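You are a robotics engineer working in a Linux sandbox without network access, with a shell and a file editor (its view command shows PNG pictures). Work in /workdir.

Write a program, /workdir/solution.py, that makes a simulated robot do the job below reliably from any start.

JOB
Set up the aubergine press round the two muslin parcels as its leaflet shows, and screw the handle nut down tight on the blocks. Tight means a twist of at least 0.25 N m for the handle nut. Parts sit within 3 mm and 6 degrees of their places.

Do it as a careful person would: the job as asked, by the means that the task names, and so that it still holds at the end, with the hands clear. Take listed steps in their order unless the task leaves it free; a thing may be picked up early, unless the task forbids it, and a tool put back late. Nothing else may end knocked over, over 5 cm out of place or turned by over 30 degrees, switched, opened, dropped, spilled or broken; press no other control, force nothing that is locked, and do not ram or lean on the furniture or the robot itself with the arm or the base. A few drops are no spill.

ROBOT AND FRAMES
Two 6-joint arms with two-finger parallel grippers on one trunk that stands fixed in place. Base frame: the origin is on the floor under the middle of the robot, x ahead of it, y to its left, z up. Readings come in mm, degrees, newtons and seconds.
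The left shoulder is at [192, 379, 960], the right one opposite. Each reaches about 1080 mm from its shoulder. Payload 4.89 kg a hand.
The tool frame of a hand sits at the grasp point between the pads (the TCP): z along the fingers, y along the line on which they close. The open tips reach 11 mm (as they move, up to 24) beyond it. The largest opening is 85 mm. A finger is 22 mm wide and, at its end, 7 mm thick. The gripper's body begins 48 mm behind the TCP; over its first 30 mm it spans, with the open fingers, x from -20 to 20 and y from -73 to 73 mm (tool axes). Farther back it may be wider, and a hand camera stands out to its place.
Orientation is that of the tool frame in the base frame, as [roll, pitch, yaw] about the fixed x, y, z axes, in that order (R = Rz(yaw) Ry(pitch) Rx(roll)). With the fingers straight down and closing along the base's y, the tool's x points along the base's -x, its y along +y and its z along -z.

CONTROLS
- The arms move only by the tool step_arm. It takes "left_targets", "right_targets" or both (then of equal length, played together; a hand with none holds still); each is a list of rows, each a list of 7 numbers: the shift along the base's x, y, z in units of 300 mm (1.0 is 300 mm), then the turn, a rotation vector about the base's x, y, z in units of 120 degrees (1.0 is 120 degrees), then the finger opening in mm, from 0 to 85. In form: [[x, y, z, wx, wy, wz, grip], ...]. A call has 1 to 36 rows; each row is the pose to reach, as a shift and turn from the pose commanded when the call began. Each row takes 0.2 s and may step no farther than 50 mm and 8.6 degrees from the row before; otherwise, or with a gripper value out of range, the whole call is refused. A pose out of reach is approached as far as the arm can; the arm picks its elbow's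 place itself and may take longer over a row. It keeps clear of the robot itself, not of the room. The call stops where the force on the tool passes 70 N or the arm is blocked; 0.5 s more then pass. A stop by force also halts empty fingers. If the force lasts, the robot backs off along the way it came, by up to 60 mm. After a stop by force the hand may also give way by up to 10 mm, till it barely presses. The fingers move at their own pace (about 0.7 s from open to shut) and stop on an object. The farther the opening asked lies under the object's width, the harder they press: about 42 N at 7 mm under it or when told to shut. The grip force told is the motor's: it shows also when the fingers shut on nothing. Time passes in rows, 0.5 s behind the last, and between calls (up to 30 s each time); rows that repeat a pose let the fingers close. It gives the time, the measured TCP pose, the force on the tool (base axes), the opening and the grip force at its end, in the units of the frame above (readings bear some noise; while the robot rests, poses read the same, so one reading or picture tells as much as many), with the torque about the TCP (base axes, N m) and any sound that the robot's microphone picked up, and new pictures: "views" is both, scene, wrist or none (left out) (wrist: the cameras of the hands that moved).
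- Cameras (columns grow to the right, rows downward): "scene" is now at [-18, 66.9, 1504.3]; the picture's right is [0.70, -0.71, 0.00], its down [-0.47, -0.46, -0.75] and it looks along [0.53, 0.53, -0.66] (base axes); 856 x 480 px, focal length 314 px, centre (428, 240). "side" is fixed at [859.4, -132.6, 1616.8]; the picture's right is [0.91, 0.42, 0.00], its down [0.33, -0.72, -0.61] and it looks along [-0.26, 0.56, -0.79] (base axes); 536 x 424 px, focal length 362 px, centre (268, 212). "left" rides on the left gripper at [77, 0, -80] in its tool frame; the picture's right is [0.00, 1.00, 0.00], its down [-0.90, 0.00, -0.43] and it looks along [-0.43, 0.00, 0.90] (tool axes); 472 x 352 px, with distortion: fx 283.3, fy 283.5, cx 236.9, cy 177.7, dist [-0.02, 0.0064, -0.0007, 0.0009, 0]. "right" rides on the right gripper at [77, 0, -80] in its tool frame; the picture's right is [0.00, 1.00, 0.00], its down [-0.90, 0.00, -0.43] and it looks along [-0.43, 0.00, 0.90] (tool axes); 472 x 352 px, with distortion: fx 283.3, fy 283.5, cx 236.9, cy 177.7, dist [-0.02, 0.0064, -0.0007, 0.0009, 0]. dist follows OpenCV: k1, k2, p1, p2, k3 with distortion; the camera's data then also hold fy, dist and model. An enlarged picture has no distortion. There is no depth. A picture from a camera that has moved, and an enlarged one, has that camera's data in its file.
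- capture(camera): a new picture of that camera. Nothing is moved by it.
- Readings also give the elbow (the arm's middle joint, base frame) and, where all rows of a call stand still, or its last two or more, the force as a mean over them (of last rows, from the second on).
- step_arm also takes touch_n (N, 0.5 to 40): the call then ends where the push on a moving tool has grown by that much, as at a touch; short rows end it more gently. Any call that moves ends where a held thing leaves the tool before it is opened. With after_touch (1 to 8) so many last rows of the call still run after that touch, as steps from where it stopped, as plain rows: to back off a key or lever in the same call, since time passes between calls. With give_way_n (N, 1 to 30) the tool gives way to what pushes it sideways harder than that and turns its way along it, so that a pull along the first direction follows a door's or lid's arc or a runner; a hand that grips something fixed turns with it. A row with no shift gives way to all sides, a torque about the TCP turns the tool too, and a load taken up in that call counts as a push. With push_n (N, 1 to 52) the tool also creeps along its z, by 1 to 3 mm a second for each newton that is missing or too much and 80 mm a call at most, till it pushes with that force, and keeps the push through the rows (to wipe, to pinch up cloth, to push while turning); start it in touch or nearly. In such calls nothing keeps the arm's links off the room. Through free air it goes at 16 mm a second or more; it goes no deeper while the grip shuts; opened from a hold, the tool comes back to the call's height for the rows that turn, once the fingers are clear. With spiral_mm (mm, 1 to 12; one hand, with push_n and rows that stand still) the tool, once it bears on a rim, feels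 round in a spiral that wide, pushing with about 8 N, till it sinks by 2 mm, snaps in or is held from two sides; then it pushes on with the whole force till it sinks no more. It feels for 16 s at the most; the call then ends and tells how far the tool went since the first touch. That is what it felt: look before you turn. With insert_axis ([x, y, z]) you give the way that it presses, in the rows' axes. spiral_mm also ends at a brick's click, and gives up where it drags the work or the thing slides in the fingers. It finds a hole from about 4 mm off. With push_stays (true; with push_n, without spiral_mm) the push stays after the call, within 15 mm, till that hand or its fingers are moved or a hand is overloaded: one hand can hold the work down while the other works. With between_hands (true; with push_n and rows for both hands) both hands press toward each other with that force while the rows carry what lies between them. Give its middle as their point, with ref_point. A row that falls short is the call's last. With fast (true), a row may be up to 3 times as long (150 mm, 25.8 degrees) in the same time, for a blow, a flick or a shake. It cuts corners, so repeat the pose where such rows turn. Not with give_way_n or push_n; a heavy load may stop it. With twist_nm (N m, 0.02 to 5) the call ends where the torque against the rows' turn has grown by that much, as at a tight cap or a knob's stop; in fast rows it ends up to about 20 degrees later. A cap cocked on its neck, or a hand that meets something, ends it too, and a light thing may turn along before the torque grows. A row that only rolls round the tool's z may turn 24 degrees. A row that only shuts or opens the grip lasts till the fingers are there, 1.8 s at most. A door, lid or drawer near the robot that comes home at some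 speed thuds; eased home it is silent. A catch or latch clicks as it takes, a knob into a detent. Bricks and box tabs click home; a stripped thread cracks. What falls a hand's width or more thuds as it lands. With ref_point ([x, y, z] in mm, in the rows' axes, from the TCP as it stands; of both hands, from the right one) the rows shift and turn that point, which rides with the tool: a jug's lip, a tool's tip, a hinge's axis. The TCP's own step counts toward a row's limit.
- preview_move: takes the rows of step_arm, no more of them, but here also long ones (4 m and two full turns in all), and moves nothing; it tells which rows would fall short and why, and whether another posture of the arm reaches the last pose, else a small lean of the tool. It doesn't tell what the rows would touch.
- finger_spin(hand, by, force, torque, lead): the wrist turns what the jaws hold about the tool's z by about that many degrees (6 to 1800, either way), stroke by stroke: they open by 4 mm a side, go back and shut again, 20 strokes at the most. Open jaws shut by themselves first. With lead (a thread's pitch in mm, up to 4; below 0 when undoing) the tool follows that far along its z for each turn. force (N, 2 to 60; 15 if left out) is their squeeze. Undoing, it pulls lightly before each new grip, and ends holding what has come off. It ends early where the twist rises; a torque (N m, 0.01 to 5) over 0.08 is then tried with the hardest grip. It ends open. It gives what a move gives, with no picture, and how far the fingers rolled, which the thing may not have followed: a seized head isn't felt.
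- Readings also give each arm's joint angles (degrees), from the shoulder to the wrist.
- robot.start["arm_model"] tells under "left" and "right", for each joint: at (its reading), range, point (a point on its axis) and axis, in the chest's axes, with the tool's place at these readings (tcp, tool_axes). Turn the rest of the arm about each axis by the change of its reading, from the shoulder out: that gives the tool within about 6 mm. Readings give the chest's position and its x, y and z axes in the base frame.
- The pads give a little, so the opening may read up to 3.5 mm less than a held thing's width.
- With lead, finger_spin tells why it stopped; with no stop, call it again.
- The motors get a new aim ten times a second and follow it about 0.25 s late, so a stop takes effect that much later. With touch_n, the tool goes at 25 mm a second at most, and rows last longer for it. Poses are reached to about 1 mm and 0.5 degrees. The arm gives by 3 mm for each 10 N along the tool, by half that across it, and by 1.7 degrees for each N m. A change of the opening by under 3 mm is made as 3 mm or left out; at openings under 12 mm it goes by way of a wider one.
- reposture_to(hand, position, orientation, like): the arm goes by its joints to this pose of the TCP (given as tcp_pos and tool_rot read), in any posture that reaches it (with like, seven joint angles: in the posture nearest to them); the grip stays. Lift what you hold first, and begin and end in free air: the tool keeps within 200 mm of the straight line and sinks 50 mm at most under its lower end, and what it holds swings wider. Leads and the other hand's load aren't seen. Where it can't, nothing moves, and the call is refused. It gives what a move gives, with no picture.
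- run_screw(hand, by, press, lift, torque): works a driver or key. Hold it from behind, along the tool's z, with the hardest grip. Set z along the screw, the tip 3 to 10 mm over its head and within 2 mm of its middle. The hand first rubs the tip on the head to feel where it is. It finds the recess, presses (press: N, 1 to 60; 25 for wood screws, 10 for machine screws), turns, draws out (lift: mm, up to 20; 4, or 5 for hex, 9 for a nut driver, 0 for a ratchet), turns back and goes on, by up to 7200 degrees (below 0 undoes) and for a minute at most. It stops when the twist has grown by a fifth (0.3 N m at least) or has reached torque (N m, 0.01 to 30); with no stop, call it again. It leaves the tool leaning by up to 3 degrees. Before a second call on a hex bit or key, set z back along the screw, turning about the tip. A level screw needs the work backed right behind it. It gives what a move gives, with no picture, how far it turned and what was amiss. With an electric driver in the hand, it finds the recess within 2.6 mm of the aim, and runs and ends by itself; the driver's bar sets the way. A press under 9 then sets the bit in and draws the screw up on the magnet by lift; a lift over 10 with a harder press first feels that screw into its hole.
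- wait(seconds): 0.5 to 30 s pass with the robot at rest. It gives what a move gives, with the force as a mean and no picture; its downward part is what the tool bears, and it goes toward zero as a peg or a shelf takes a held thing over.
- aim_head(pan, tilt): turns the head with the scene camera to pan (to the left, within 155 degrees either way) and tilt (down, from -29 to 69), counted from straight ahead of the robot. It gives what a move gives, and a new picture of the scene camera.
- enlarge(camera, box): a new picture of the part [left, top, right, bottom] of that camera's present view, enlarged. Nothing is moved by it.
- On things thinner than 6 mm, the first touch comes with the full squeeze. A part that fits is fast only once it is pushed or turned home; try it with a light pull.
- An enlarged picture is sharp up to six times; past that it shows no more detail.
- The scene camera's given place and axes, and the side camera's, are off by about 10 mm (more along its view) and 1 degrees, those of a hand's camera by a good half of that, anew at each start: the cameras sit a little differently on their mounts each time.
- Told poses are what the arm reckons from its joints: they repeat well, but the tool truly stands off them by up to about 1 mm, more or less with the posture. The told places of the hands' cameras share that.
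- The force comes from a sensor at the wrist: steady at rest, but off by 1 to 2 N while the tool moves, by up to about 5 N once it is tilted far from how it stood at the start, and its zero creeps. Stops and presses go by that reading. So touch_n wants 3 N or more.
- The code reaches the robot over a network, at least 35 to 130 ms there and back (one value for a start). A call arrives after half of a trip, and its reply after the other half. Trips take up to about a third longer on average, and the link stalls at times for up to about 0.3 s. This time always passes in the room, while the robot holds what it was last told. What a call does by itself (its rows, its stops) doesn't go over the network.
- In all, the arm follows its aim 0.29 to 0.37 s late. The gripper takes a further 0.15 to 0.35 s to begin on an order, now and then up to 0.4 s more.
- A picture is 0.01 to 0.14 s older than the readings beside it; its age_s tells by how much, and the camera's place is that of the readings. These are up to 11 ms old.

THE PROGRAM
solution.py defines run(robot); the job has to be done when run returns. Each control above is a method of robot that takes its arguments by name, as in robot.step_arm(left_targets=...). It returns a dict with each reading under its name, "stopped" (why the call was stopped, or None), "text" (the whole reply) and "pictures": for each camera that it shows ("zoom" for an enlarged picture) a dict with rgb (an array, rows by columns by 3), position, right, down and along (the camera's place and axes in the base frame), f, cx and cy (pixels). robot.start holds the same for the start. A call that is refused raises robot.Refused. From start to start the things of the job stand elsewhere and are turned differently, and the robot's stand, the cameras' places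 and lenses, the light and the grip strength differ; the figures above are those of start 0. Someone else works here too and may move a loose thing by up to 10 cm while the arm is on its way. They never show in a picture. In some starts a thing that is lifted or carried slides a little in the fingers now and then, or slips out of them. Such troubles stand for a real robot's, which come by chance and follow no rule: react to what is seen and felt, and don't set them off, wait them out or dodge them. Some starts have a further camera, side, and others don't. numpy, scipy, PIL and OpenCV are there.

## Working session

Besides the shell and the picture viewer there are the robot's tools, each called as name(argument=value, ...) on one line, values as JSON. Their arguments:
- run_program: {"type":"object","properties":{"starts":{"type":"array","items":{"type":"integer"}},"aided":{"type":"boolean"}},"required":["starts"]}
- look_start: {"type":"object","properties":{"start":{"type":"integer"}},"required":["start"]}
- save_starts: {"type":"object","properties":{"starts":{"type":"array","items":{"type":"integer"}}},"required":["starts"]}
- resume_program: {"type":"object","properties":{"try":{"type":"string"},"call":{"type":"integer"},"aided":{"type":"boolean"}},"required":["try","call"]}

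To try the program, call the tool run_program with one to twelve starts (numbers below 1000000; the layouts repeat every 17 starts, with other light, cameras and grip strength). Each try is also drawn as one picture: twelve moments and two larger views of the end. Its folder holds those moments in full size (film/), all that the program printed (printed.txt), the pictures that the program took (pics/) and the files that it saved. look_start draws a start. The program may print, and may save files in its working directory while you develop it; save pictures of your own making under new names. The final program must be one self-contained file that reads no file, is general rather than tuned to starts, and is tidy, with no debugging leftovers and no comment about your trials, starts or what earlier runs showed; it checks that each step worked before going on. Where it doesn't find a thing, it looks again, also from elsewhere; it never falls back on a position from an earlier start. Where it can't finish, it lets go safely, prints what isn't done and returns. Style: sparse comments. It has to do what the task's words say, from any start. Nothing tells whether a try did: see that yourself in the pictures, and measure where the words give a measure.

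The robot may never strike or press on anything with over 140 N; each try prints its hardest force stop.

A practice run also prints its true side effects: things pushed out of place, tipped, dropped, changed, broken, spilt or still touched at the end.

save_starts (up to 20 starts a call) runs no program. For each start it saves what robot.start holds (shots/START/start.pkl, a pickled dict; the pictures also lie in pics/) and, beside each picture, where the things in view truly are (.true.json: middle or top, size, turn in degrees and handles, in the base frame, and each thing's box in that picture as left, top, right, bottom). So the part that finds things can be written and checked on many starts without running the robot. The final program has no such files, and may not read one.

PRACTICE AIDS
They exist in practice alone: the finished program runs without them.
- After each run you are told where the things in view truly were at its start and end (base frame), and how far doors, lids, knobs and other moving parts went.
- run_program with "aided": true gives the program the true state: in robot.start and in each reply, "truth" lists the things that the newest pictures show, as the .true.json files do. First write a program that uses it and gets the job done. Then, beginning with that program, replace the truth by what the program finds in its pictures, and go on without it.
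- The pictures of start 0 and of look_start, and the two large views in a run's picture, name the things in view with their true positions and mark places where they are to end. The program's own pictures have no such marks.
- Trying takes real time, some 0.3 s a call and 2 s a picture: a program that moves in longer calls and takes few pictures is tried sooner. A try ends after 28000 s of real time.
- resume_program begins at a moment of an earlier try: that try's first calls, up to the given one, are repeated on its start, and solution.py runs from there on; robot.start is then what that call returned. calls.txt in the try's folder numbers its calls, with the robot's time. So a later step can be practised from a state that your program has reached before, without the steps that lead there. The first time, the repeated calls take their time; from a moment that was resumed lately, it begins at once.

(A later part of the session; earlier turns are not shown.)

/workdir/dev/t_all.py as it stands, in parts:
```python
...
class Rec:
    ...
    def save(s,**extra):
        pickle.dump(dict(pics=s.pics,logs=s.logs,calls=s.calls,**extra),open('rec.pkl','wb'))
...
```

run_program(starts=[96,97,98,99,100,101,102,103,104,105])

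```text
start 96: the program ran to its end; ended at 1052 s after 486 calls; force stops 0; side effects: none; picture: runs/064_start96/film.png
truly, at the start (base frame, mm): red press pan middle [764.0, -6.0, 813.0], turned 91.0 degrees; basket stave middle [799.0, 355.0, 795.0], turned 18.0 degrees; basket stave middle [883.0, 205.0, 795.0], turned -26.0 degrees; basket stave middle [946.0, 174.0, 795.0], turned -123.0 degrees; basket stave middle [850.0, 160.0, 795.0], turned -90.0 degrees; basket stave middle [990.0, 262.0, 790.0], turned 128.0 degrees; basket stave middle [895.0, 303.0, 795.0], turned 112.0 degrees; basket stave middle [889.0, 243.0, 795.0], turned -4.0 degrees; basket stave middle [896.0, 136.0, 795.0], turned -67.0 degrees; steel hoop middle [738.0, 229.0, 754.0], turned -148.0 degrees; muslin parcel middle [888.0, -238.0, 771.0], turned -94.0 degrees; half board middle [831.0, -219.0, 758.0], turned -85.0 degrees; pressing block middle [720.0, -193.0, 757.0], turned -94.0 degrees; muslin parcel middle [880.0, -354.0, 771.0], turned -94.0 degrees; half board middle [810.0, -349.0, 758.0], turned -94.0 degrees; pressing block middle [716.0, -245.0, 757.0], turned -94.0 degrees
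truly, at the end (base frame, mm): red press pan middle [764.0, -6.0, 813.0], turned 91.0 degrees; basket stave middle [701.0, -8.0, 802.0], turned -89.0 degrees; basket stave middle [808.0, -5.0, 802.0], turned -89.0 degrees; basket stave middle [754.0, 47.0, 802.0], turned 1.0 degrees; basket stave middle [716.0, 30.0, 802.0], turned -133.0 degrees; basket stave middle [794.0, -44.0, 802.0], turned -134.0 degrees; basket stave middle [718.0, -46.0, 802.0], turned 137.0 degrees; basket stave middle [792.0, 33.0, 802.0], turned -43.0 degrees; basket stave middle [756.0, -61.0, 802.0], turned 1.0 degrees; steel hoop middle [755.0, -7.0, 845.0], turned 138.0 degrees; muslin parcel middle [729.0, -8.0, 792.0], turned 91.0 degrees; half board middle [728.0, -7.0, 831.0], turned 92.0 degrees; pressing block middle [756.0, 10.0, 852.0], turned -90.0 degrees; muslin parcel middle [780.0, -6.0, 792.0], turned -88.0 degrees; half board middle [782.0, -6.0, 831.0], turned -89.0 degrees; pressing block middle [756.0, -24.0, 852.0], turned 90.0 degrees
The press is set up and its nut is tight.

start 97: the program ran to its end; ended at 1357 s after 592 calls; force stops 0; side effects: none; picture: runs/064_start97/film.png
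truly, at the start (base frame, mm): red press pan middle [750.0, -60.0, 813.0], turned -81.0 degrees; basket stave middle [827.0, 175.0, 795.0], turned -79.0 degrees; basket stave middle [888.0, 261.0, 795.0], turned 80.0 degrees; basket stave middle [987.0, 265.0, 790.0], turned -44.0 degrees; basket stave middle [769.0, 303.0, 795.0], turned -124.0 degrees; basket stave middle [920.0, 290.0, 795.0], turned -90.0 degrees; basket stave middle [952.0, 194.0, 795.0], turned 98.0 degrees; basket stave middle [689.0, 85.0, 795.0], turned -141.0 degrees; basket stave middle [886.0, 83.0, 795.0], turned 20.0 degrees; steel hoop middle [737.0, 200.0, 754.0], turned -90.0 degrees; muslin parcel middle [889.0, -272.0, 771.0], turned 99.0 degrees; half board middle [809.0, -268.0, 758.0], turned -88.0 degrees; pressing block middle [678.0, -235.0, 757.0], turned 75.0 degrees; muslin parcel middle [882.0, -382.0, 771.0], turned -88.0 degrees; half board middle [813.0, -384.0, 758.0], turned -88.0 degrees; pressing block middle [683.0, -286.0, 757.0], turned 100.0 degrees
truly, at the end (base frame, mm): red press pan middle [750.0, -60.0, 813.0], turned -81.0 degrees; basket stave middle [750.0, -6.0, 802.0], turned 9.0 degrees; basket stave middle [706.0, -67.0, 802.0], turned -82.0 degrees; basket stave middle [791.0, -15.0, 802.0], turned -36.0 degrees; basket stave middle [715.0, -27.0, 802.0], turned -126.0 degrees; basket stave middle [727.0, -103.0, 802.0], turned 144.0 degrees; basket stave middle [767.0, -112.0, 802.0], turned -171.0 degrees; basket stave middle [803.0, -91.0, 802.0], turned -126.0 degrees; basket stave middle [813.0, -50.0, 802.0], turned -81.0 degrees; steel hoop middle [759.0, -59.0, 845.0], turned -81.0 degrees; muslin parcel middle [734.0, -62.0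, 792.0], turned 99.0 degrees; half board middle [786.0, -55.0, 831.0], turned -81.0 degrees; pressing block middle [761.0, -75.0, 852.0], turned 98.0 degrees; muslin parcel middle [784.0, -55.0, 792.0], turned -81.0 degrees; half board middle [732.0, -63.0, 831.0], turned 98.0 degrees; pressing block middle [757.0, -41.0, 852.0], turned -81.0 degrees
The press is set up and its nut is tight.

start 98: the program ran to its end; ended at 947 s after 444 calls; force stops 0; side effects: none; picture: runs/064_start98/film.png
truly, at the start (base frame, mm): red press pan middle [830.0, -111.0, 813.0], turned 82.0 degrees; basket stave middle [896.0, 183.0, 795.0], turned -112.0 degrees; basket stave middle [884.0, 109.0, 795.0], turned -132.0 degrees; basket stave middle [737.0, 246.0, 795.0], turned -102.0 degrees; basket stave middle [710.0, 43.0, 795.0], turned -152.0 degrees; basket stave middle [920.0, 240.0, 795.0], turned -90.0 degrees; basket stave middle [824.0, 211.0, 795.0], turned -85.0 degrees; basket stave middle [988.0, 224.0, 790.0], turned -135.0 degrees; basket stave middle [949.0, 47.0, 795.0], turned 96.0 degrees; steel hoop middle [737.0, 150.0, 754.0], turned -90.0 degrees; muslin parcel middle [876.0, -306.0, 771.0], turned -89.0 degrees; half board middle [807.0, -307.0, 758.0], turned -89.0 degrees; pressing block middle [705.0, -275.0, 757.0], turned -89.0 degrees; muslin parcel middle [878.0, -422.0, 771.0], turned -89.0 degrees; half board middle [809.0, -423.0, 758.0], turned -89.0 degrees; pressing block middle [706.0, -327.0, 757.0], turned -89.0 degrees
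truly, at the end (base frame, mm): red press pan middle [830.0, -111.0, 813.0], turned 82.0 degrees; basket stave middle [768.0, -102.0, 802.0], turned 82.0 degrees; basket stave middle [875.0, -116.0, 802.0], turned -98.0 degrees; basket stave middle [828.0, -56.0, 802.0], turned -7.0 degrees; basket stave middle [854.0, -153.0, 802.0], turned -143.0 degrees; basket stave middle [779.0, -142.0, 802.0], turned -53.0 degrees; basket stave middle [788.0, -67.0, 802.0], turned 37.0 degrees; basket stave middle [814.0, -163.0, 802.0], turned 172.0 degrees; basket stave middle [864.0, -76.0, 802.0], turned 127.0 degrees; steel hoop middle [821.0, -109.0, 845.0], turned -23.0 degrees; muslin parcel middle [795.0, -107.0, 792.0], turned 82.0 degrees; half board middle [795.0, -106.0, 831.0], turned 82.0 degrees; pressing block middle [824.0, -93.0, 852.0], turned -99.0 degrees; muslin parcel middle [846.0, -112.0, 792.0], turned -98.0 degrees; half board middle [847.0, -114.0, 831.0], turned -99.0 degrees; pressing block middle [818.0, -127.0, 852.0], turned -100.0 degrees
The press is set up and its nut is tight.

start 99: the program ran to its end; ended at 1048 s after 489 calls; force stops 0; side effects: none; picture: runs/064_start99/film.png
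truly, at the start (base frame, mm): red press pan middle [763.0, -63.0, 813.0], turned -8.0 degrees; basket stave middle [834.0, 302.0, 795.0], turned -88.0 degrees; basket stave middle [989.0, 216.0, 790.0], turned -129.0 degrees; basket stave middle [803.0, 115.0, 795.0], turned 45.0 degrees; basket stave middle [744.0, 102.0, 795.0], turned 151.0 degrees; basket stave middle [989.0, 270.0, 790.0], turned 176.0 degrees; basket stave middle [907.0, 245.0, 795.0], turned -88.0 degrees; basket stave middle [883.0, 105.0, 795.0], turned -71.0 degrees; basket stave middle [938.0, 132.0, 795.0], turned 73.0 degrees; steel hoop middle [725.0, 208.0, 754.0], turned -88.0 degrees; muslin parcel middle [902.0, -282.0, 771.0], turned -87.0 degrees; half board middle [832.0, -285.0, 758.0], turned -87.0 degrees; pressing block middle [667.0, -318.0, 757.0], turned 175.0 degrees; muslin parcel middle [908.0, -408.0, 771.0], turned -75.0 degrees; half board middle [837.0, -401.0, 758.0], turned -87.0 degrees; pressing block middle [731.0, -323.0, 757.0], turned 148.0 degrees
truly, at the end (base frame, mm): red press pan middle [763.0, -63.0, 813.0], turned -8.0 degrees; basket stave middle [721.0, -87.0, 802.0], turned 127.0 degrees; basket stave middle [756.0, -108.0, 802.0], turned 172.0 degrees; basket stave middle [710.0, -46.0, 802.0], turned 82.0 degrees; basket stave middle [771.0, 0.0, 802.0], turned 172.0 degrees; basket stave middle [807.0, -22.0, 802.0], turned 126.0 degrees; basket stave middle [731.0, -11.0, 802.0], turned 37.0 degrees; basket stave middle [796.0, -97.0, 802.0], turned -143.0 degrees; basket stave middle [817.0, -62.0, 802.0], turned 82.0 degrees; steel hoop middle [764.0, -54.0, 845.0], turned 84.0 degrees; muslin parcel middle [768.0, -28.0, 792.0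], turned -9.0 degrees; half board middle [768.0, -28.0, 831.0], turned -8.0 degrees; pressing block middle [747.0, -52.0, 852.0], turned 172.0 degrees; muslin parcel middle [760.0, -80.0, 792.0], turned 172.0 degrees; half board middle [760.0, -80.0, 831.0], turned 172.0 degrees; pressing block middle [781.0, -57.0, 852.0], turned 172.0 degrees
The press is set up and its nut is tight.

start 100: the program ran to its end; ended at 928 s after 425 calls; force stops 0; side effects: none; picture: runs/064_start100/film.png
truly, at the start (base frame, mm): red press pan middle [859.0, -28.0, 813.0], turned -179.0 degrees; basket stave middle [841.0, 323.0, 795.0], turned -88.0 degrees; basket stave middle [885.0, 263.0, 795.0], turned -88.0 degrees; basket stave middle [944.0, 192.0, 795.0], turned -76.0 degrees; basket stave middle [877.0, 157.0, 795.0], turned 114.0 degrees; basket stave middle [879.0, 208.0, 795.0], turned -83.0 degrees; basket stave middle [987.0, 271.0, 790.0], turned -90.0 degrees; basket stave middle [915.0, 205.0, 795.0], turned -88.0 degrees; basket stave middle [766.0, 127.0, 795.0], turned -64.0 degrees; steel hoop middle [728.0, 254.0, 754.0], turned 106.0 degrees; muslin parcel middle [882.0, -242.0, 771.0], turned -89.0 degrees; half board middle [813.0, -242.0, 758.0], turned -89.0 degrees; pressing block middle [711.0, -209.0, 757.0], turned -89.0 degrees; muslin parcel middle [883.0, -358.0, 771.0], turned -89.0 degrees; half board middle [814.0, -358.0, 758.0], turned -89.0 degrees; pressing block middle [712.0, -261.0, 757.0], turned -89.0 degrees
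truly, at the end (base frame, mm): red press pan middle [822.0, -28.0, 813.0], turned 166.0 degrees; basket stave middle [806.0, -89.0, 802.0], turned 166.0 degrees; basket stave middle [774.0, -64.0, 802.0], turned -59.0 degrees; basket stave middle [833.0, 16.0, 802.0], turned -14.0 degrees; basket stave middle [847.0, -83.0, 802.0], turned -149.0 degrees; basket stave middle [866.0, -8.0, 802.0], turned -59.0 degrees; basket stave middle [872.0, -50.0, 802.0], turned -104.0 degrees; basket stave middle [792.0, 9.0, 802.0], turned 30.0 degrees; basket stave middle [768.0, -23.0, 802.0], turned -104.0 degrees; steel hoop middle [820.0, -36.0, 845.0], turned -87.0 degrees; muslin parcel middle [826.0, -11.0, 792.0], turned -15.0 degrees; half board middle [815.0, -61.0, 831.0], turned 166.0 degrees; pressing block middle [837.0, -41.0, 852.0], turned 166.0 degrees; muslin parcel middle [813.0, -61.0, 792.0], turned 166.0 degrees; half board middle [827.0, -11.0, 831.0], turned -14.0 degrees; pressing block middle [804.0, -32.0, 852.0], turned -14.0 degrees
The press is set up and its nut is tight.

start 101: the program ran to its end; ended at 898 s after 423 calls; force stops 0; side effects: none; picture: runs/064_start101/film.png
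truly, at the start (base frame, mm): red press pan middle [737.0, -79.0, 813.0], turned -91.0 degrees; basket stave middle [872.0, 250.0, 795.0], turned 95.0 degrees; basket stave middle [779.0, 78.0, 795.0], turned -23.0 degrees; basket stave middle [739.0, 284.0, 795.0], turned 116.0 degrees; basket stave middle [681.0, 77.0, 795.0], turned 147.0 degrees; basket stave middle [984.0, 253.0, 790.0], turned -90.0 degrees; basket stave middle [863.0, 180.0, 795.0], turned -37.0 degrees; basket stave middle [796.0, 282.0, 795.0], turned -138.0 degrees; basket stave middle [864.0, 106.0, 795.0], turned 95.0 degrees; steel hoop middle [699.0, 177.0, 754.0], turned -1.0 degrees; muslin parcel middle [895.0, -286.0, 771.0], turned -91.0 degrees; half board middle [826.0, -285.0, 758.0], turned -91.0 degrees; pressing block middle [725.0, -250.0, 757.0], turned -91.0 degrees; muslin parcel middle [894.0, -402.0, 771.0], turned -91.0 degrees; half board middle [825.0, -401.0, 758.0], turned -91.0 degrees; pressing block middle [724.0, -302.0, 757.0], turned -91.0 degrees
truly, at the end (base frame, mm): red press pan middle [737.0, -79.0, 813.0], turned -91.0 degrees; basket stave middle [746.0, -25.0, 802.0], turned 179.0 degrees; basket stave middle [783.0, -118.0, 802.0], turned 44.0 degrees; basket stave middle [691.0, -78.0, 802.0], turned 89.0 degrees; basket stave middle [799.0, -80.0, 802.0], turned -91.0 degrees; basket stave middle [745.0, -133.0, 802.0], turned 179.0 degrees; basket stave middle [707.0, -117.0, 802.0], turned -46.0 degrees; basket stave middle [784.0, -41.0, 802.0], turned 134.0 degrees; basket stave middle [707.0, -40.0, 802.0], turned 44.0 degrees; steel hoop middle [744.0, -79.0, 845.0], turned -62.0 degrees; muslin parcel middle [770.0, -79.0,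 792.0], turned -91.0 degrees; half board middle [771.0, -79.0, 831.0], turned -92.0 degrees; pressing block middle [746.0, -62.0, 852.0], turned -90.0 degrees; muslin parcel middle [719.0, -79.0, 792.0], turned 91.0 degrees; half board middle [720.0, -79.0, 831.0], turned 89.0 degrees; pressing block middle [746.0, -96.0, 852.0], turned -90.0 degrees
The press is set up and its nut is tight.

start 102: the program ran to its end; ended at 769 s after 385 calls; force stops 0; side effects: none; picture: runs/064_start102/film.png
truly, at the start (base frame, mm): red press pan middle [696.0, 439.0, 813.0], turned -39.0 degrees; basket stave middle [398.0, 667.0, 795.0], turned 91.0 degrees; basket stave middle [563.0, 682.0, 795.0], turned 152.0 degrees; basket stave middle [547.0, 644.0, 795.0], turned -41.0 degrees; basket stave middle [541.0, 496.0, 795.0], turned -124.0 degrees; basket stave middle [573.0, 823.0, 790.0], turned -137.0 degrees; basket stave middle [504.0, 728.0, 795.0], turned 27.0 degrees; basket stave middle [626.0, 773.0, 790.0], turned -141.0 degrees; basket stave middle [638.0, 657.0, 795.0], turned -41.0 degrees; steel hoop middle [477.0, 570.0, 754.0], turned -125.0 degrees; muslin parcel middle [907.0, 367.0, 771.0], turned -43.0 degrees; half board middle [860.0, 316.0, 758.0], turned -43.0 degrees; pressing block middle [741.0, 234.0, 757.0], turned 141.0 degrees; muslin parcel middle [992.0, 288.0, 771.0], turned -43.0 degrees; half board middle [944.0, 237.0, 758.0], turned -43.0 degrees; pressing block middle [804.0, 230.0, 757.0], turned -43.0 degrees
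truly, at the end (base frame, mm): red press pan middle [696.0, 438.0, 813.0], turned -39.0 degrees; basket stave middle [667.0, 404.0, 802.0], turned -40.0 degrees; basket stave middle [648.0, 440.0, 802.0], turned 96.0 degrees; basket stave middle [660.0, 479.0, 802.0], turned -129.0 degrees; basket stave middle [696.0, 499.0, 802.0], turned -174.0 degrees; basket stave middle [706.0, 392.0, 802.0], turned -175.0 degrees; basket stave middle [736.0, 487.0, 802.0], turned -39.0 degrees; basket stave middle [755.0, 450.0, 802.0], turned -84.0 degrees; basket stave middle [743.0, 411.0, 802.0], turned -129.0 degrees; steel hoop middle [702.0, 446.0, 845.0], turned 165.0 degrees; muslin parcel middle [685.0, 425.0, 792.0], turned 140.0 degrees; half board middle [718.0, 465.0, 831.0], turned -40.0 degrees; pressing block middle [689.0, 458.0, 852.0], turned 138.0 degrees; muslin parcel middle [718.0, 465.0, 792.0], turned -40.0 degrees; half board middle [684.0, 425.0, 831.0], turned 140.0 degrees; pressing block middle [715.0, 435.0, 852.0], turned -39.0 degrees
The press is set up and its nut is tight.

start 103: the program ran to its end; ended at 1321 s after 607 calls; force stops 0; side effects: none; picture: runs/064_start103/film.png
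truly, at the start (base frame, mm): red press pan middle [761.0, -116.0, 813.0], turned -88.0 degrees; basket stave middle [796.0, 260.0, 795.0], turned -51.0 degrees; basket stave middle [832.0, 177.0, 795.0], turned -91.0 degrees; basket stave middle [729.0, 259.0, 795.0], turned 60.0 degrees; basket stave middle [735.0, 33.0, 795.0], turned -36.0 degrees; basket stave middle [871.0, 174.0, 795.0], turned -175.0 degrees; basket stave middle [984.0, 184.0, 790.0], turned -88.0 degrees; basket stave middle [862.0, 227.0, 795.0], turned -106.0 degrees; basket stave middle [871.0, 27.0, 795.0], turned -12.0 degrees; steel hoop middle [718.0, 149.0, 754.0], turned -91.0 degrees; muslin parcel middle [879.0, -318.0, 771.0], turned -89.0 degrees; half board middle [810.0, -319.0, 758.0], turned -89.0 degrees; pressing block middle [708.0, -287.0, 757.0], turned -89.0 degrees; muslin parcel middle [881.0, -433.0, 771.0], turned -89.0 degrees; half board middle [812.0, -435.0, 758.0], turned -89.0 degrees; pressing block middle [709.0, -339.0, 757.0], turned -89.0 degrees
truly, at the end (base frame, mm): red press pan middle [761.0, -116.0, 813.0], turned -88.0 degrees; basket stave middle [806.0, -77.0, 802.0], turned -43.0 degrees; basket stave middle [716.0, -117.0, 802.0], turned -88.0 degrees; basket stave middle [823.0, -115.0, 802.0], turned -88.0 degrees; basket stave middle [809.0, -153.0, 802.0], turned 47.0 degrees; basket stave middle [731.0, -79.0, 802.0], turned 46.0 degrees; basket stave middle [733.0, -155.0, 802.0], turned -44.0 degrees; basket stave middle [768.0, -62.0, 802.0], turned -179.0 degrees; basket stave middle [771.0, -169.0, 802.0], turned 2.0 degrees; steel hoop middle [769.0, -116.0, 845.0], turned -92.0 degrees; muslin parcel middle [796.0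, -115.0, 792.0], turned -86.0 degrees; half board middle [797.0, -115.0, 831.0], turned -88.0 degrees; pressing block middle [770.0, -135.0, 852.0], turned -88.0 degrees; muslin parcel middle [743.0, -117.0, 792.0], turned 91.0 degrees; half board middle [743.0, -117.0, 831.0], turned 91.0 degrees; pressing block middle [770.0, -98.0, 852.0], turned 91.0 degrees
The press is set up and its nut is tight.

start 104: the program ran to its end; ended at 801 s after 387 calls; force stops 0; side effects: none; picture: runs/064_start104/film.png
truly, at the start (base frame, mm): red press pan middle [774.0, -49.0, 813.0], turned -96.0 degrees; basket stave middle [815.0, 297.0, 795.0], turned -175.0 degrees; basket stave middle [693.0, 297.0, 795.0], turned 165.0 degrees; basket stave middle [850.0, 170.0, 795.0], turned -90.0 degrees; basket stave middle [755.0, 298.0, 795.0], turned -71.0 degrees; basket stave middle [889.0, 117.0, 795.0], turned -37.0 degrees; basket stave middle [893.0, 211.0, 795.0], turned -59.0 degrees; basket stave middle [954.0, 230.0, 795.0], turned -88.0 degrees; basket stave middle [763.0, 95.0, 795.0], turned 48.0 degrees; steel hoop middle [737.0, 200.0, 754.0], turned -90.0 degrees; muslin parcel middle [906.0, -265.0, 771.0], turned -95.0 degrees; half board middle [700.0, -329.0, 758.0], turned -18.0 degrees; pressing block middle [673.0, -229.0, 757.0], turned 3.0 degrees; muslin parcel middle [895.0, -380.0, 771.0], turned -95.0 degrees; half board middle [798.0, -372.0, 758.0], turned -73.0 degrees; pressing block middle [740.0, -254.0, 757.0], turned 95.0 degrees
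truly, at the end (base frame, mm): red press pan middle [774.0, -49.0, 813.0], turned -96.0 degrees; basket stave middle [740.0, -84.0, 802.0], turned 129.0 degrees; basket stave middle [788.0, 4.0, 802.0], turned 174.0 degrees; basket stave middle [748.0, -8.0, 802.0], turned -141.0 degrees; basket stave middle [729.0, -45.0, 802.0], turned 85.0 degrees; basket stave middle [778.0, -104.0, 802.0], turned -5.0 degrees; basket stave middle [824.0, -16.0, 802.0], turned -50.0 degrees; basket stave middle [837.0, -55.0, 802.0], turned -96.0 degrees; basket stave middle [816.0, -92.0, 802.0], turned 39.0 degrees; steel hoop middle [783.0, -50.0, 845.0], turned -141.0 degrees; muslin parcel middle [808.0, -53.0, 792.0], turned -95.0 degrees; half board middle [756.0, -48.0, 831.0], turned 84.0 degrees; pressing block middle [786.0, -34.0, 852.0], turned 84.0 degrees; muslin parcel middle [756.0, -47.0, 792.0], turned 86.0 degrees; half board middle [809.0, -53.0, 831.0], turned -96.0 degrees; pressing block middle [781.0, -67.0, 852.0], turned 85.0 degrees
The press is set up and its nut is tight.

start 105: the program ran to its end; ended at 796 s after 389 calls; force stops 0; side effects: none; picture: runs/064_start105/film.png
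truly, at the start (base frame, mm): red press pan middle [798.0, -112.0, 813.0], turned -91.0 degrees; basket stave middle [850.0, 240.0, 795.0], turned -90.0 degrees; basket stave middle [885.0, 60.0, 795.0], turned 114.0 degrees; basket stave middle [792.0, 38.0, 795.0], turned 34.0 degrees; basket stave middle [850.0, 60.0, 795.0], turned -90.0 degrees; basket stave middle [880.0, 126.0, 795.0], turned 107.0 degrees; basket stave middle [983.0, 217.0, 790.0], turned -104.0 degrees; basket stave middle [920.0, 120.0, 795.0], turned -90.0 degrees; basket stave middle [893.0, 193.0, 795.0], turned -114.0 degrees; steel hoop middle [737.0, 150.0, 754.0], turned -90.0 degrees; muslin parcel middle [881.0, -313.0, 771.0], turned -93.0 degrees; half board middle [789.0, -346.0, 758.0], turned -7.0 degrees; pressing block middle [778.0, -256.0, 757.0], turned -101.0 degrees; muslin parcel middle [875.0, -429.0, 771.0], turned -93.0 degrees; half board middle [817.0, -429.0, 758.0], turned 82.0 degrees; pressing block middle [677.0, -328.0, 757.0], turned 131.0 degrees
truly, at the end (base frame, mm): red press pan middle [798.0, -112.0, 813.0], turned -91.0 degrees; basket stave middle [808.0, -58.0, 802.0], turned 180.0 degrees; basket stave middle [753.0, -111.0, 802.0], turned 89.0 degrees; basket stave middle [845.0, -150.0, 802.0], turned 44.0 degrees; basket stave middle [768.0, -149.0, 802.0], turned -46.0 degrees; basket stave middle [845.0, -74.0, 802.0], turned 134.0 degrees; basket stave middle [769.0, -73.0, 802.0], turned -136.0 degrees; basket stave middle [806.0, -166.0, 802.0], turned -1.0 degrees; basket stave middle [861.0, -112.0, 802.0], turned 90.0 degrees; steel hoop middle [807.0, -111.0, 845.0], turned -91.0 degrees; muslin parcel middle [832.0, -112.0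, 792.0], turned -90.0 degrees; half board middle [834.0, -112.0, 831.0], turned -91.0 degrees; pressing block middle [808.0, -94.0, 852.0], turned 88.0 degrees; muslin parcel middle [781.0, -112.0, 792.0], turned 90.0 degrees; half board middle [781.0, -111.0, 831.0], turned 89.0 degrees; pressing block middle [806.0, -130.0, 852.0], turned 90.0 degrees
The press is set up and its nut is tight.
```

```bash
cd /workdir; cmp solution.py dev/final_064.py && cmp solution.py runs/064_start96/solution.py && echo same; cat > dev/j64.py <<'E'
import numpy as np
# start: pan turn, staves, hoop, parcels, boards, blocks (x, y, turn), from the true end states
D={
96:(91,[(701,-8,-89),(808,-5,-89),(754,47,1),(716,30,-133),(794,-44,-134),(718,-46,137),(792,33,-43),(756,-61,1)],(755,-7),[(729,-8,91),(780,-6,-88)],[(728,-7,92),(782,-6,-89)],[(756,10,-90),(756,-24,90)]),
97:(-81,[(750,-6,9),(706,-67,-82),(791,-15,-36),(715,-27,-126),(727,-103,144),(767,-112,-171),(803,-91,-126),(813,-50,-81)],(759,-59),[(734,-62,99),(784,-55,-81)],[(786,-55,-81),(732,-63,98)],[(761,-75,98),(757,-41,-81)]),
98:(82,[(768,-102,82),(875,-116,-98),(828,-56,-7),(854,-153,-143),(779,-142,-53),(788,-67,37),(814,-163,172),(864,-76,127)],(821,-109),[(795,-107,82),(846,-112,-98)],[(795,-106,82),(847,-114,-99)],[(824,-93,-99),(818,-127,-100)]),
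99:(-8,[(721,-87,127),(756,-108,172),(710,-46,82),(771,0,172),(807,-22,126),(731,-11,37),(796,-97,-143),(817,-62,82)],(764,-54),[(768,-28,-9),(760,-80,172)],[(768,-28,-8),(760,-80,172)],[(747,-52,172),(781,-57,172)]),
100:(166,[(806,-89,166),(774,-64,-59),(833,16,-14),(847,-83,-149),(866,-8,-59),(872,-50,-104),(792,9,30),(768,-23,-104)],(820,-36),[(826,-11,-15),(813,-61,166)],[(815,-61,166),(827,-11,-14)],[(837,-41,166),(804,-32,-14)]),
101:(-91,[(746,-25,179),(783,-118,44),(691,-78,89),(799,-80,-91),(745,-133,179),(707,-117,-46),(784,-41,134),(707,-40,44)],(744,-79),[(770,-79,-91),(719,-79,91)],[(771,-79,-92),(720,-79,89)],[(746,-62,-90),(746,-96,-90)]),
102:(-39,[(667,404,-40),(648,440,96),(660,479,-129),(696,499,-174),(706,392,-175),(736,487,-39),(755,450,-84),(743,411,-129)],(702,446),[(685,425,140),(718,465,-40)],[(718,465,-40),(684,425,140)],[(689,458,138),(715,435,-39)]),
103:(-88,[(806,-77,-43),(716,-117,-88),(823,-115,-88),(809,-153,47),(731,-79,46),(733,-155,-44),(768,-62,-179),(771,-169,2)],(769,-116),[(796,-115,-86),(743,-117,91)],[(797,-115,-88),(743,-117,91)],[(770,-135,-88),(770,-98,91)]),
104:(-96,[(740,-84,129),(788,4,174),(748,-8,-141),(729,-45,85),(778,-104,-5),(824,-16,-50),(837,-55,-96),(816,-92,39)],(783,-50),[(808,-53,-95),(756,-47,86)],[(756,-48,84),(809,-53,-96)],[(786,-34,84),(781,-67,85)]),
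105:(-91,[(808,-58,180),(753,-111,89),(845,-150,44),(768,-149,-46),(845,-74,134),(769,-73,-136),(806,-166,-1),(861,-112,90)],(807,-111),[(832,-112,-90),(781,-112,90)],[(834,-112,-91),(781,-111,89)],[(808,-94,88),(806,-130,90)])}
for s,(t,S,H,P,B,K) in D.items():
    c=np.mean(S,0)[:2]; u=lambda a:np.array([np.cos(np.radians(a)),np.sin(np.radians(a))])
    def e(L,r,angs,per): return (max(min(np.linalg.norm(np.array(p[:2])-c-r*u(t+a)) for a in angs) for p in L), max(abs((p[2]-t+per/2)%per-per/2) for p in L))
    print(s,'stave %.1f/%d'%e(S,54.25,range(0,360,45),45),'hoop %.1f'%np.linalg.norm(H-c),'parcel %.1f/%d'%e(P,26,(90,270),180),'board %.1f/%d'%e(B,26.6,(90,270),180),'block %.1f/%d'%e(K,17.6,(0,180),180))
E
python3 dev/j64.py; python3 - <<'E'
import glob,os
from PIL import Image,ImageDraw
im=Image.new('RGB',(5*340,2*256))
for i,s in enumerate(range(96,106)):
    f=max(glob.glob(f'/workdir/runs/064_start{s}/pics/*_zoom.png'),key=lambda f:int(os.path.basename(f).split('_')[0]))
    t=Image.open(f).convert('RGB').resize((340,256)); ImageDraw.Draw(t).text((3,3),f'{s} {os.path.basename(f)}',fill=(255,255,0)); im.paste(t,(i%5*340,i//5*256))
im.save('/workdir/m0.png')
E
cat runs/064_start96/printed.txt; tail -4 runs/064_start96/calls.txt
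```

```text
same
96 stave 1.4/1 hoop 0.3 parcel 0.9/1 board 0.6/1 block 1.7/1
97 stave 0.9/1 hoop 0.1 parcel 1.2/0 board 0.8/1 block 1.5/1
98 stave 1.1/1 hoop 0.5 parcel 1.4/0 board 1.1/1 block 1.1/2
99 stave 0.7/1 hoop 0.4 parcel 0.8/1 board 0.7/0 block 0.9/0
100 stave 1.0/1 hoop 0.6 parcel 0.9/1 board 2.1/0 block 1.3/0
101 stave 0.8/0 hoop 1.2 parcel 1.3/2 board 1.4/1 block 1.2/1
102 stave 1.3/1 hoop 1.0 parcel 0.5/1 board 0.9/1 block 2.1/3
103 stave 1.3/1 hoop 0.6 parcel 0.7/2 board 0.8/1 block 1.6/1
104 stave 1.2/1 hoop 0.5 parcel 0.7/2 board 0.8/0 block 2.2/1
105 stave 0.9/1 hoop 0.6 parcel 0.9/1 board 0.7/0 block 1.0/1
The press is set up and its nut is tight.
483 1045.7 s step_arm
484 1049.5 s step_arm
485 1050.5 s wait
486 1052.2 s step_arm
```

View /workdir/m0.png

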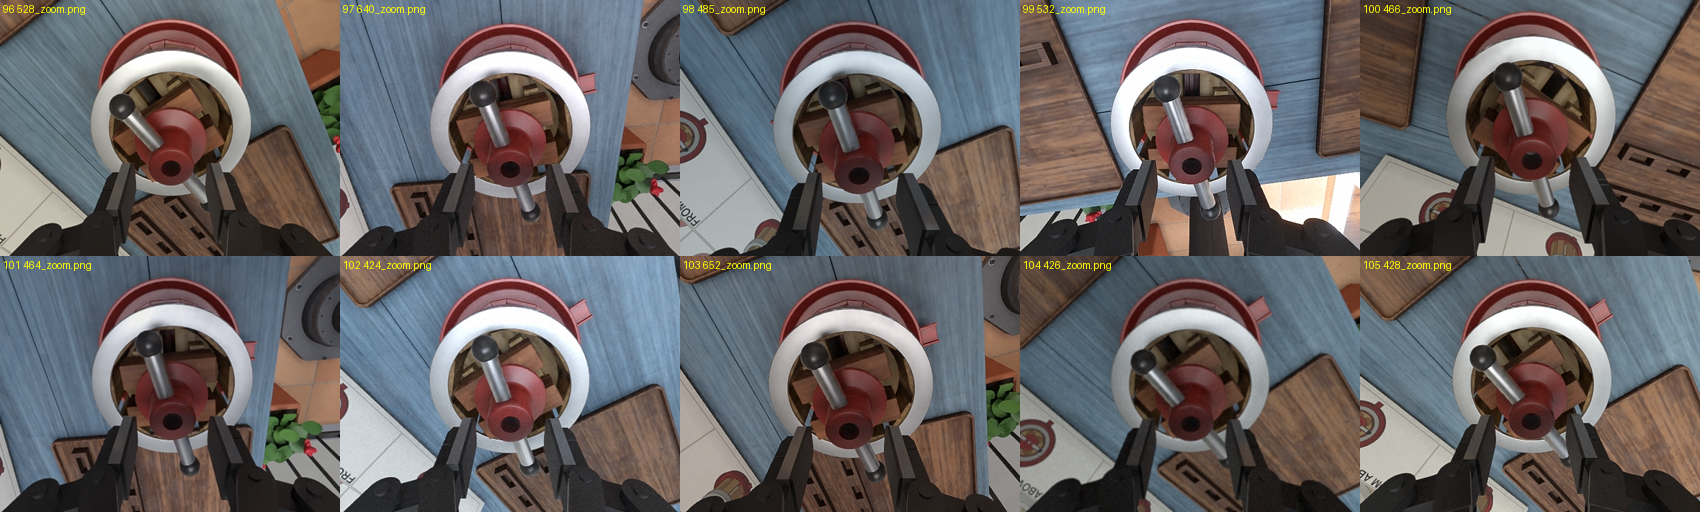

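```bash
cd /workdir; python3 - <<'E'
import glob,os
from PIL import Image,ImageDraw
rows=[]
for s in range(96,106):
    F=sorted((int(os.path.basename(f).split('_')[0]),f) for f in glob.glob(f'/workdir/runs/064_start{s}/pics/*.png'))
    plain=[i for i,(k,f) in enumerate(F) if 'zoom' not in f and k>0]
    starts=[i for n,i in enumerate(plain) if n==0 or F[i][0]-F[plain[n-1]][0]>22]
    print(s,[F[i][0] for i in starts])
    for i in starts[1:]:
        rows.append((s,[F[j] for j in (i-3,i-2,i-1,i,i+1,min(i+3,len(F)-1))]))
W,H=250,186
for part in range(0,len(rows),6):
    R=rows[part:part+6]
    im=Image.new('RGB',(W*6,H*len(R)))
    for r,(s,fs) in enumerate(R):
        for c,(k,f) in enumerate(fs):
            t=Image.open(f).convert('RGB').resize((W,H)); ImageDraw.Draw(t).text((3,3),f'{s} {os.path.basename(f)[:-4]}',fill=(255,255,0)); im.paste(t,(c*W,r*H))
    im.save(f'/workdir/m{part//6}.png')
print(len(rows))
E
```

```text
96 [38, 85, 140, 322]
97 [40, 149, 298, 334, 371, 407, 443]
98 [40, 291]
99 [39, 182, 258]
100 [41]
101 [39, 207]
102 [20]
103 [39, 133, 191, 292, 412]
104 [39]
105 [40]
17
```

View /workdir/m0.png

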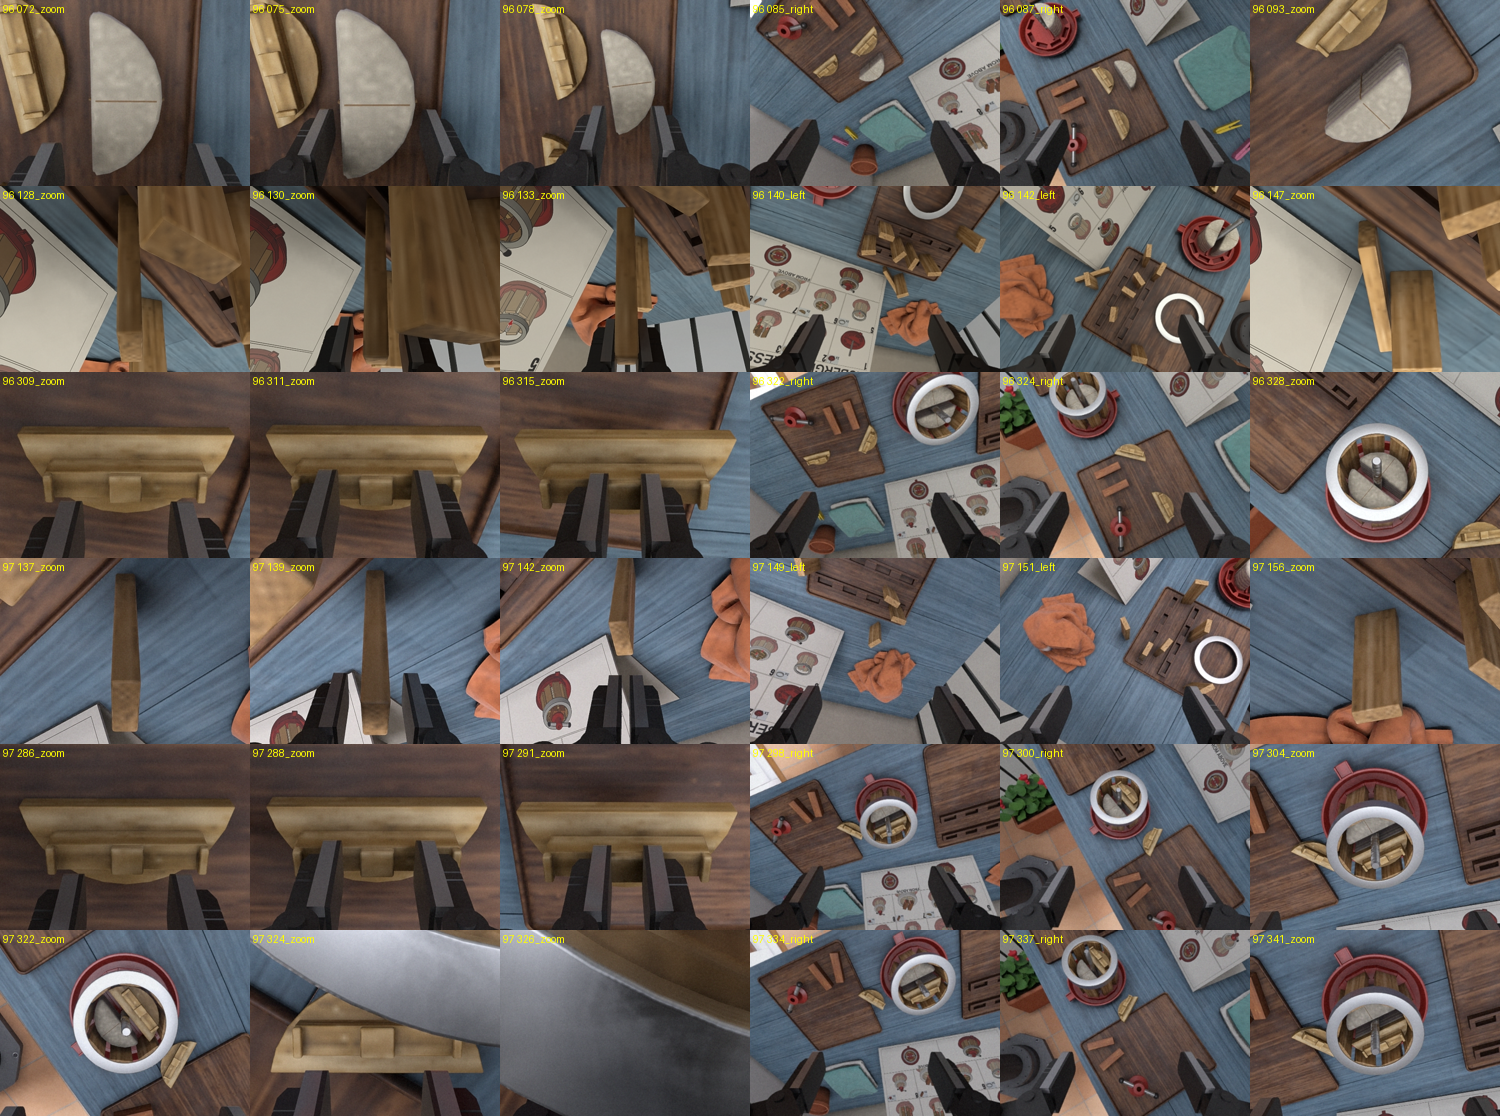

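View /workdir/m1.png

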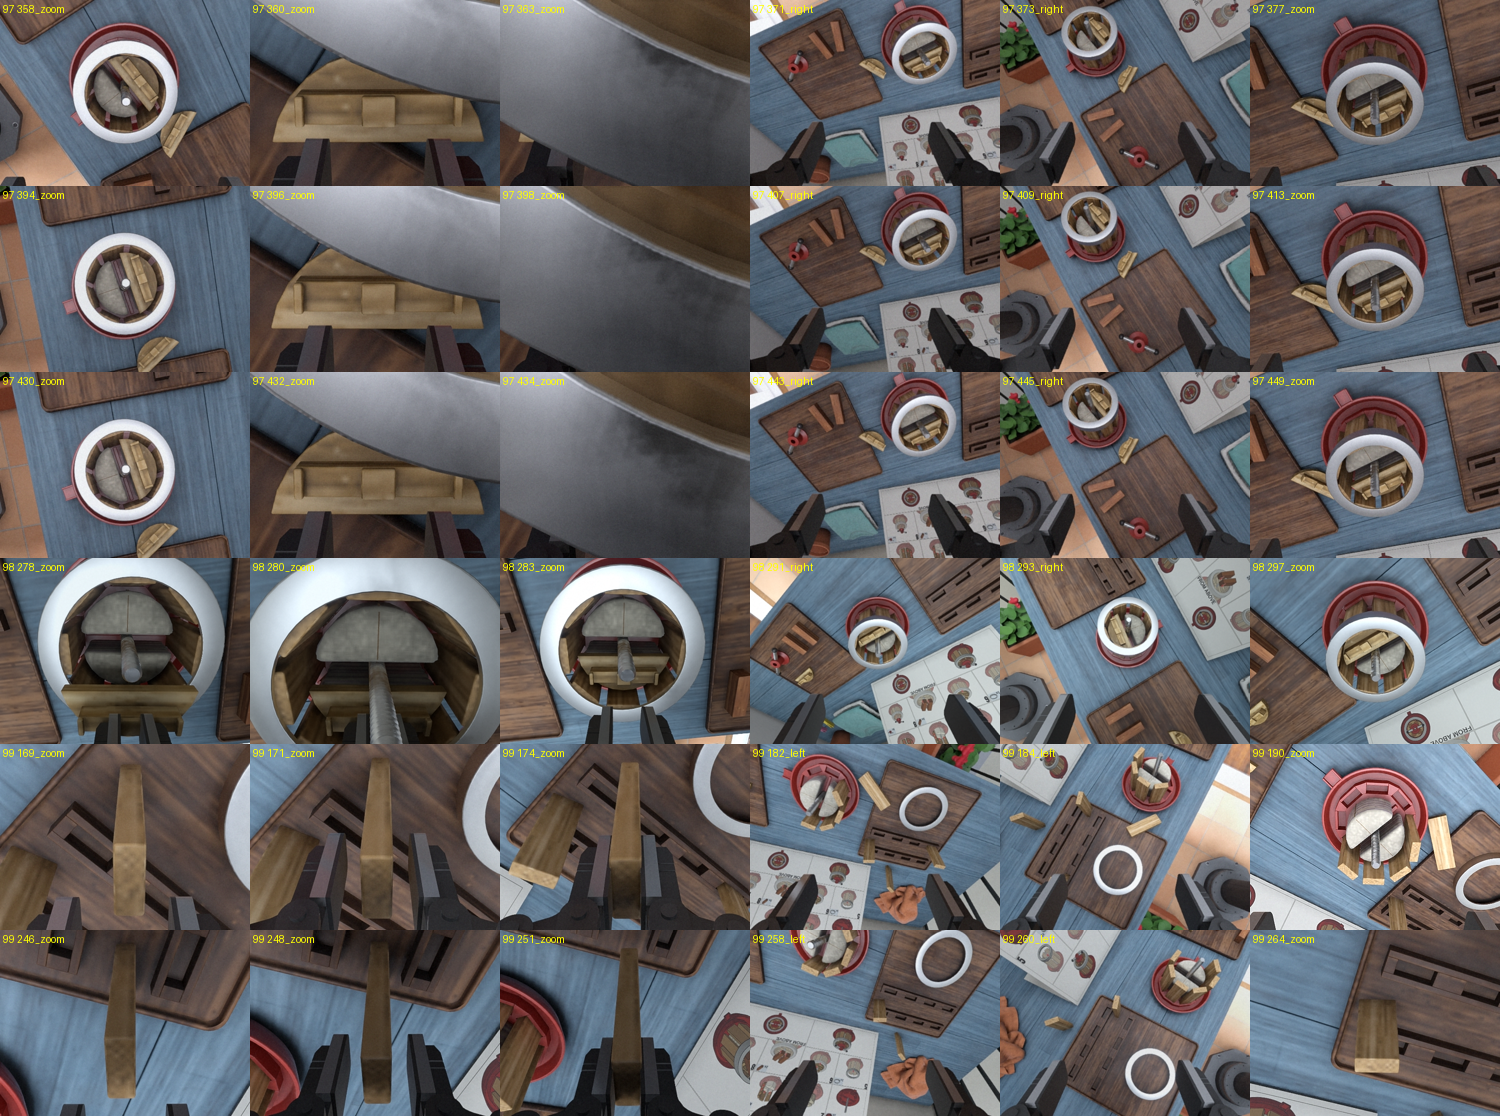

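View /workdir/m2.png

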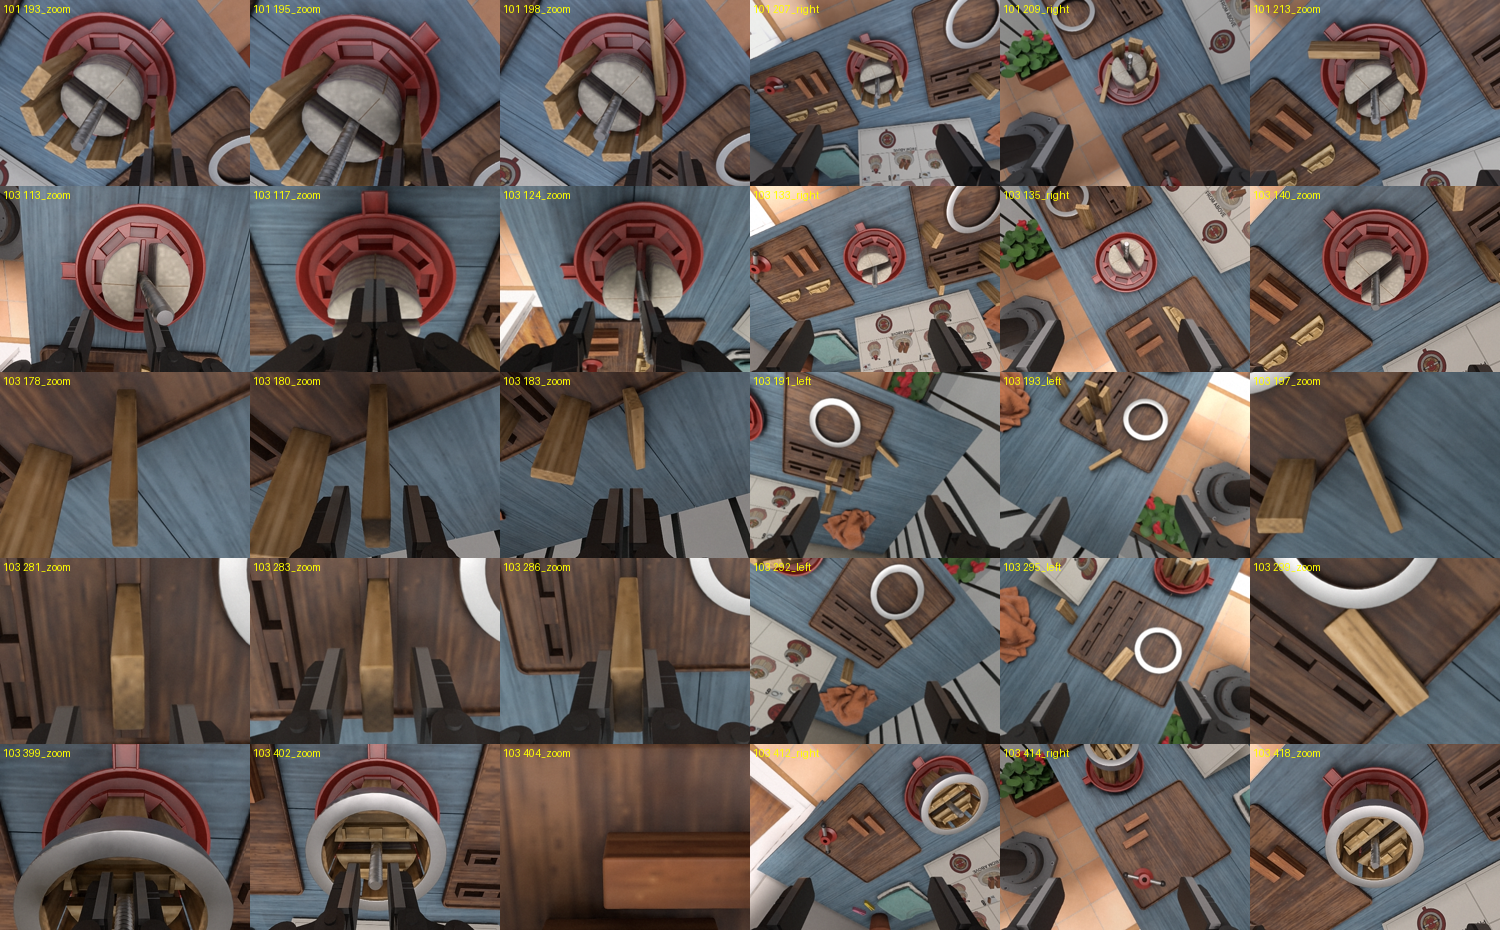

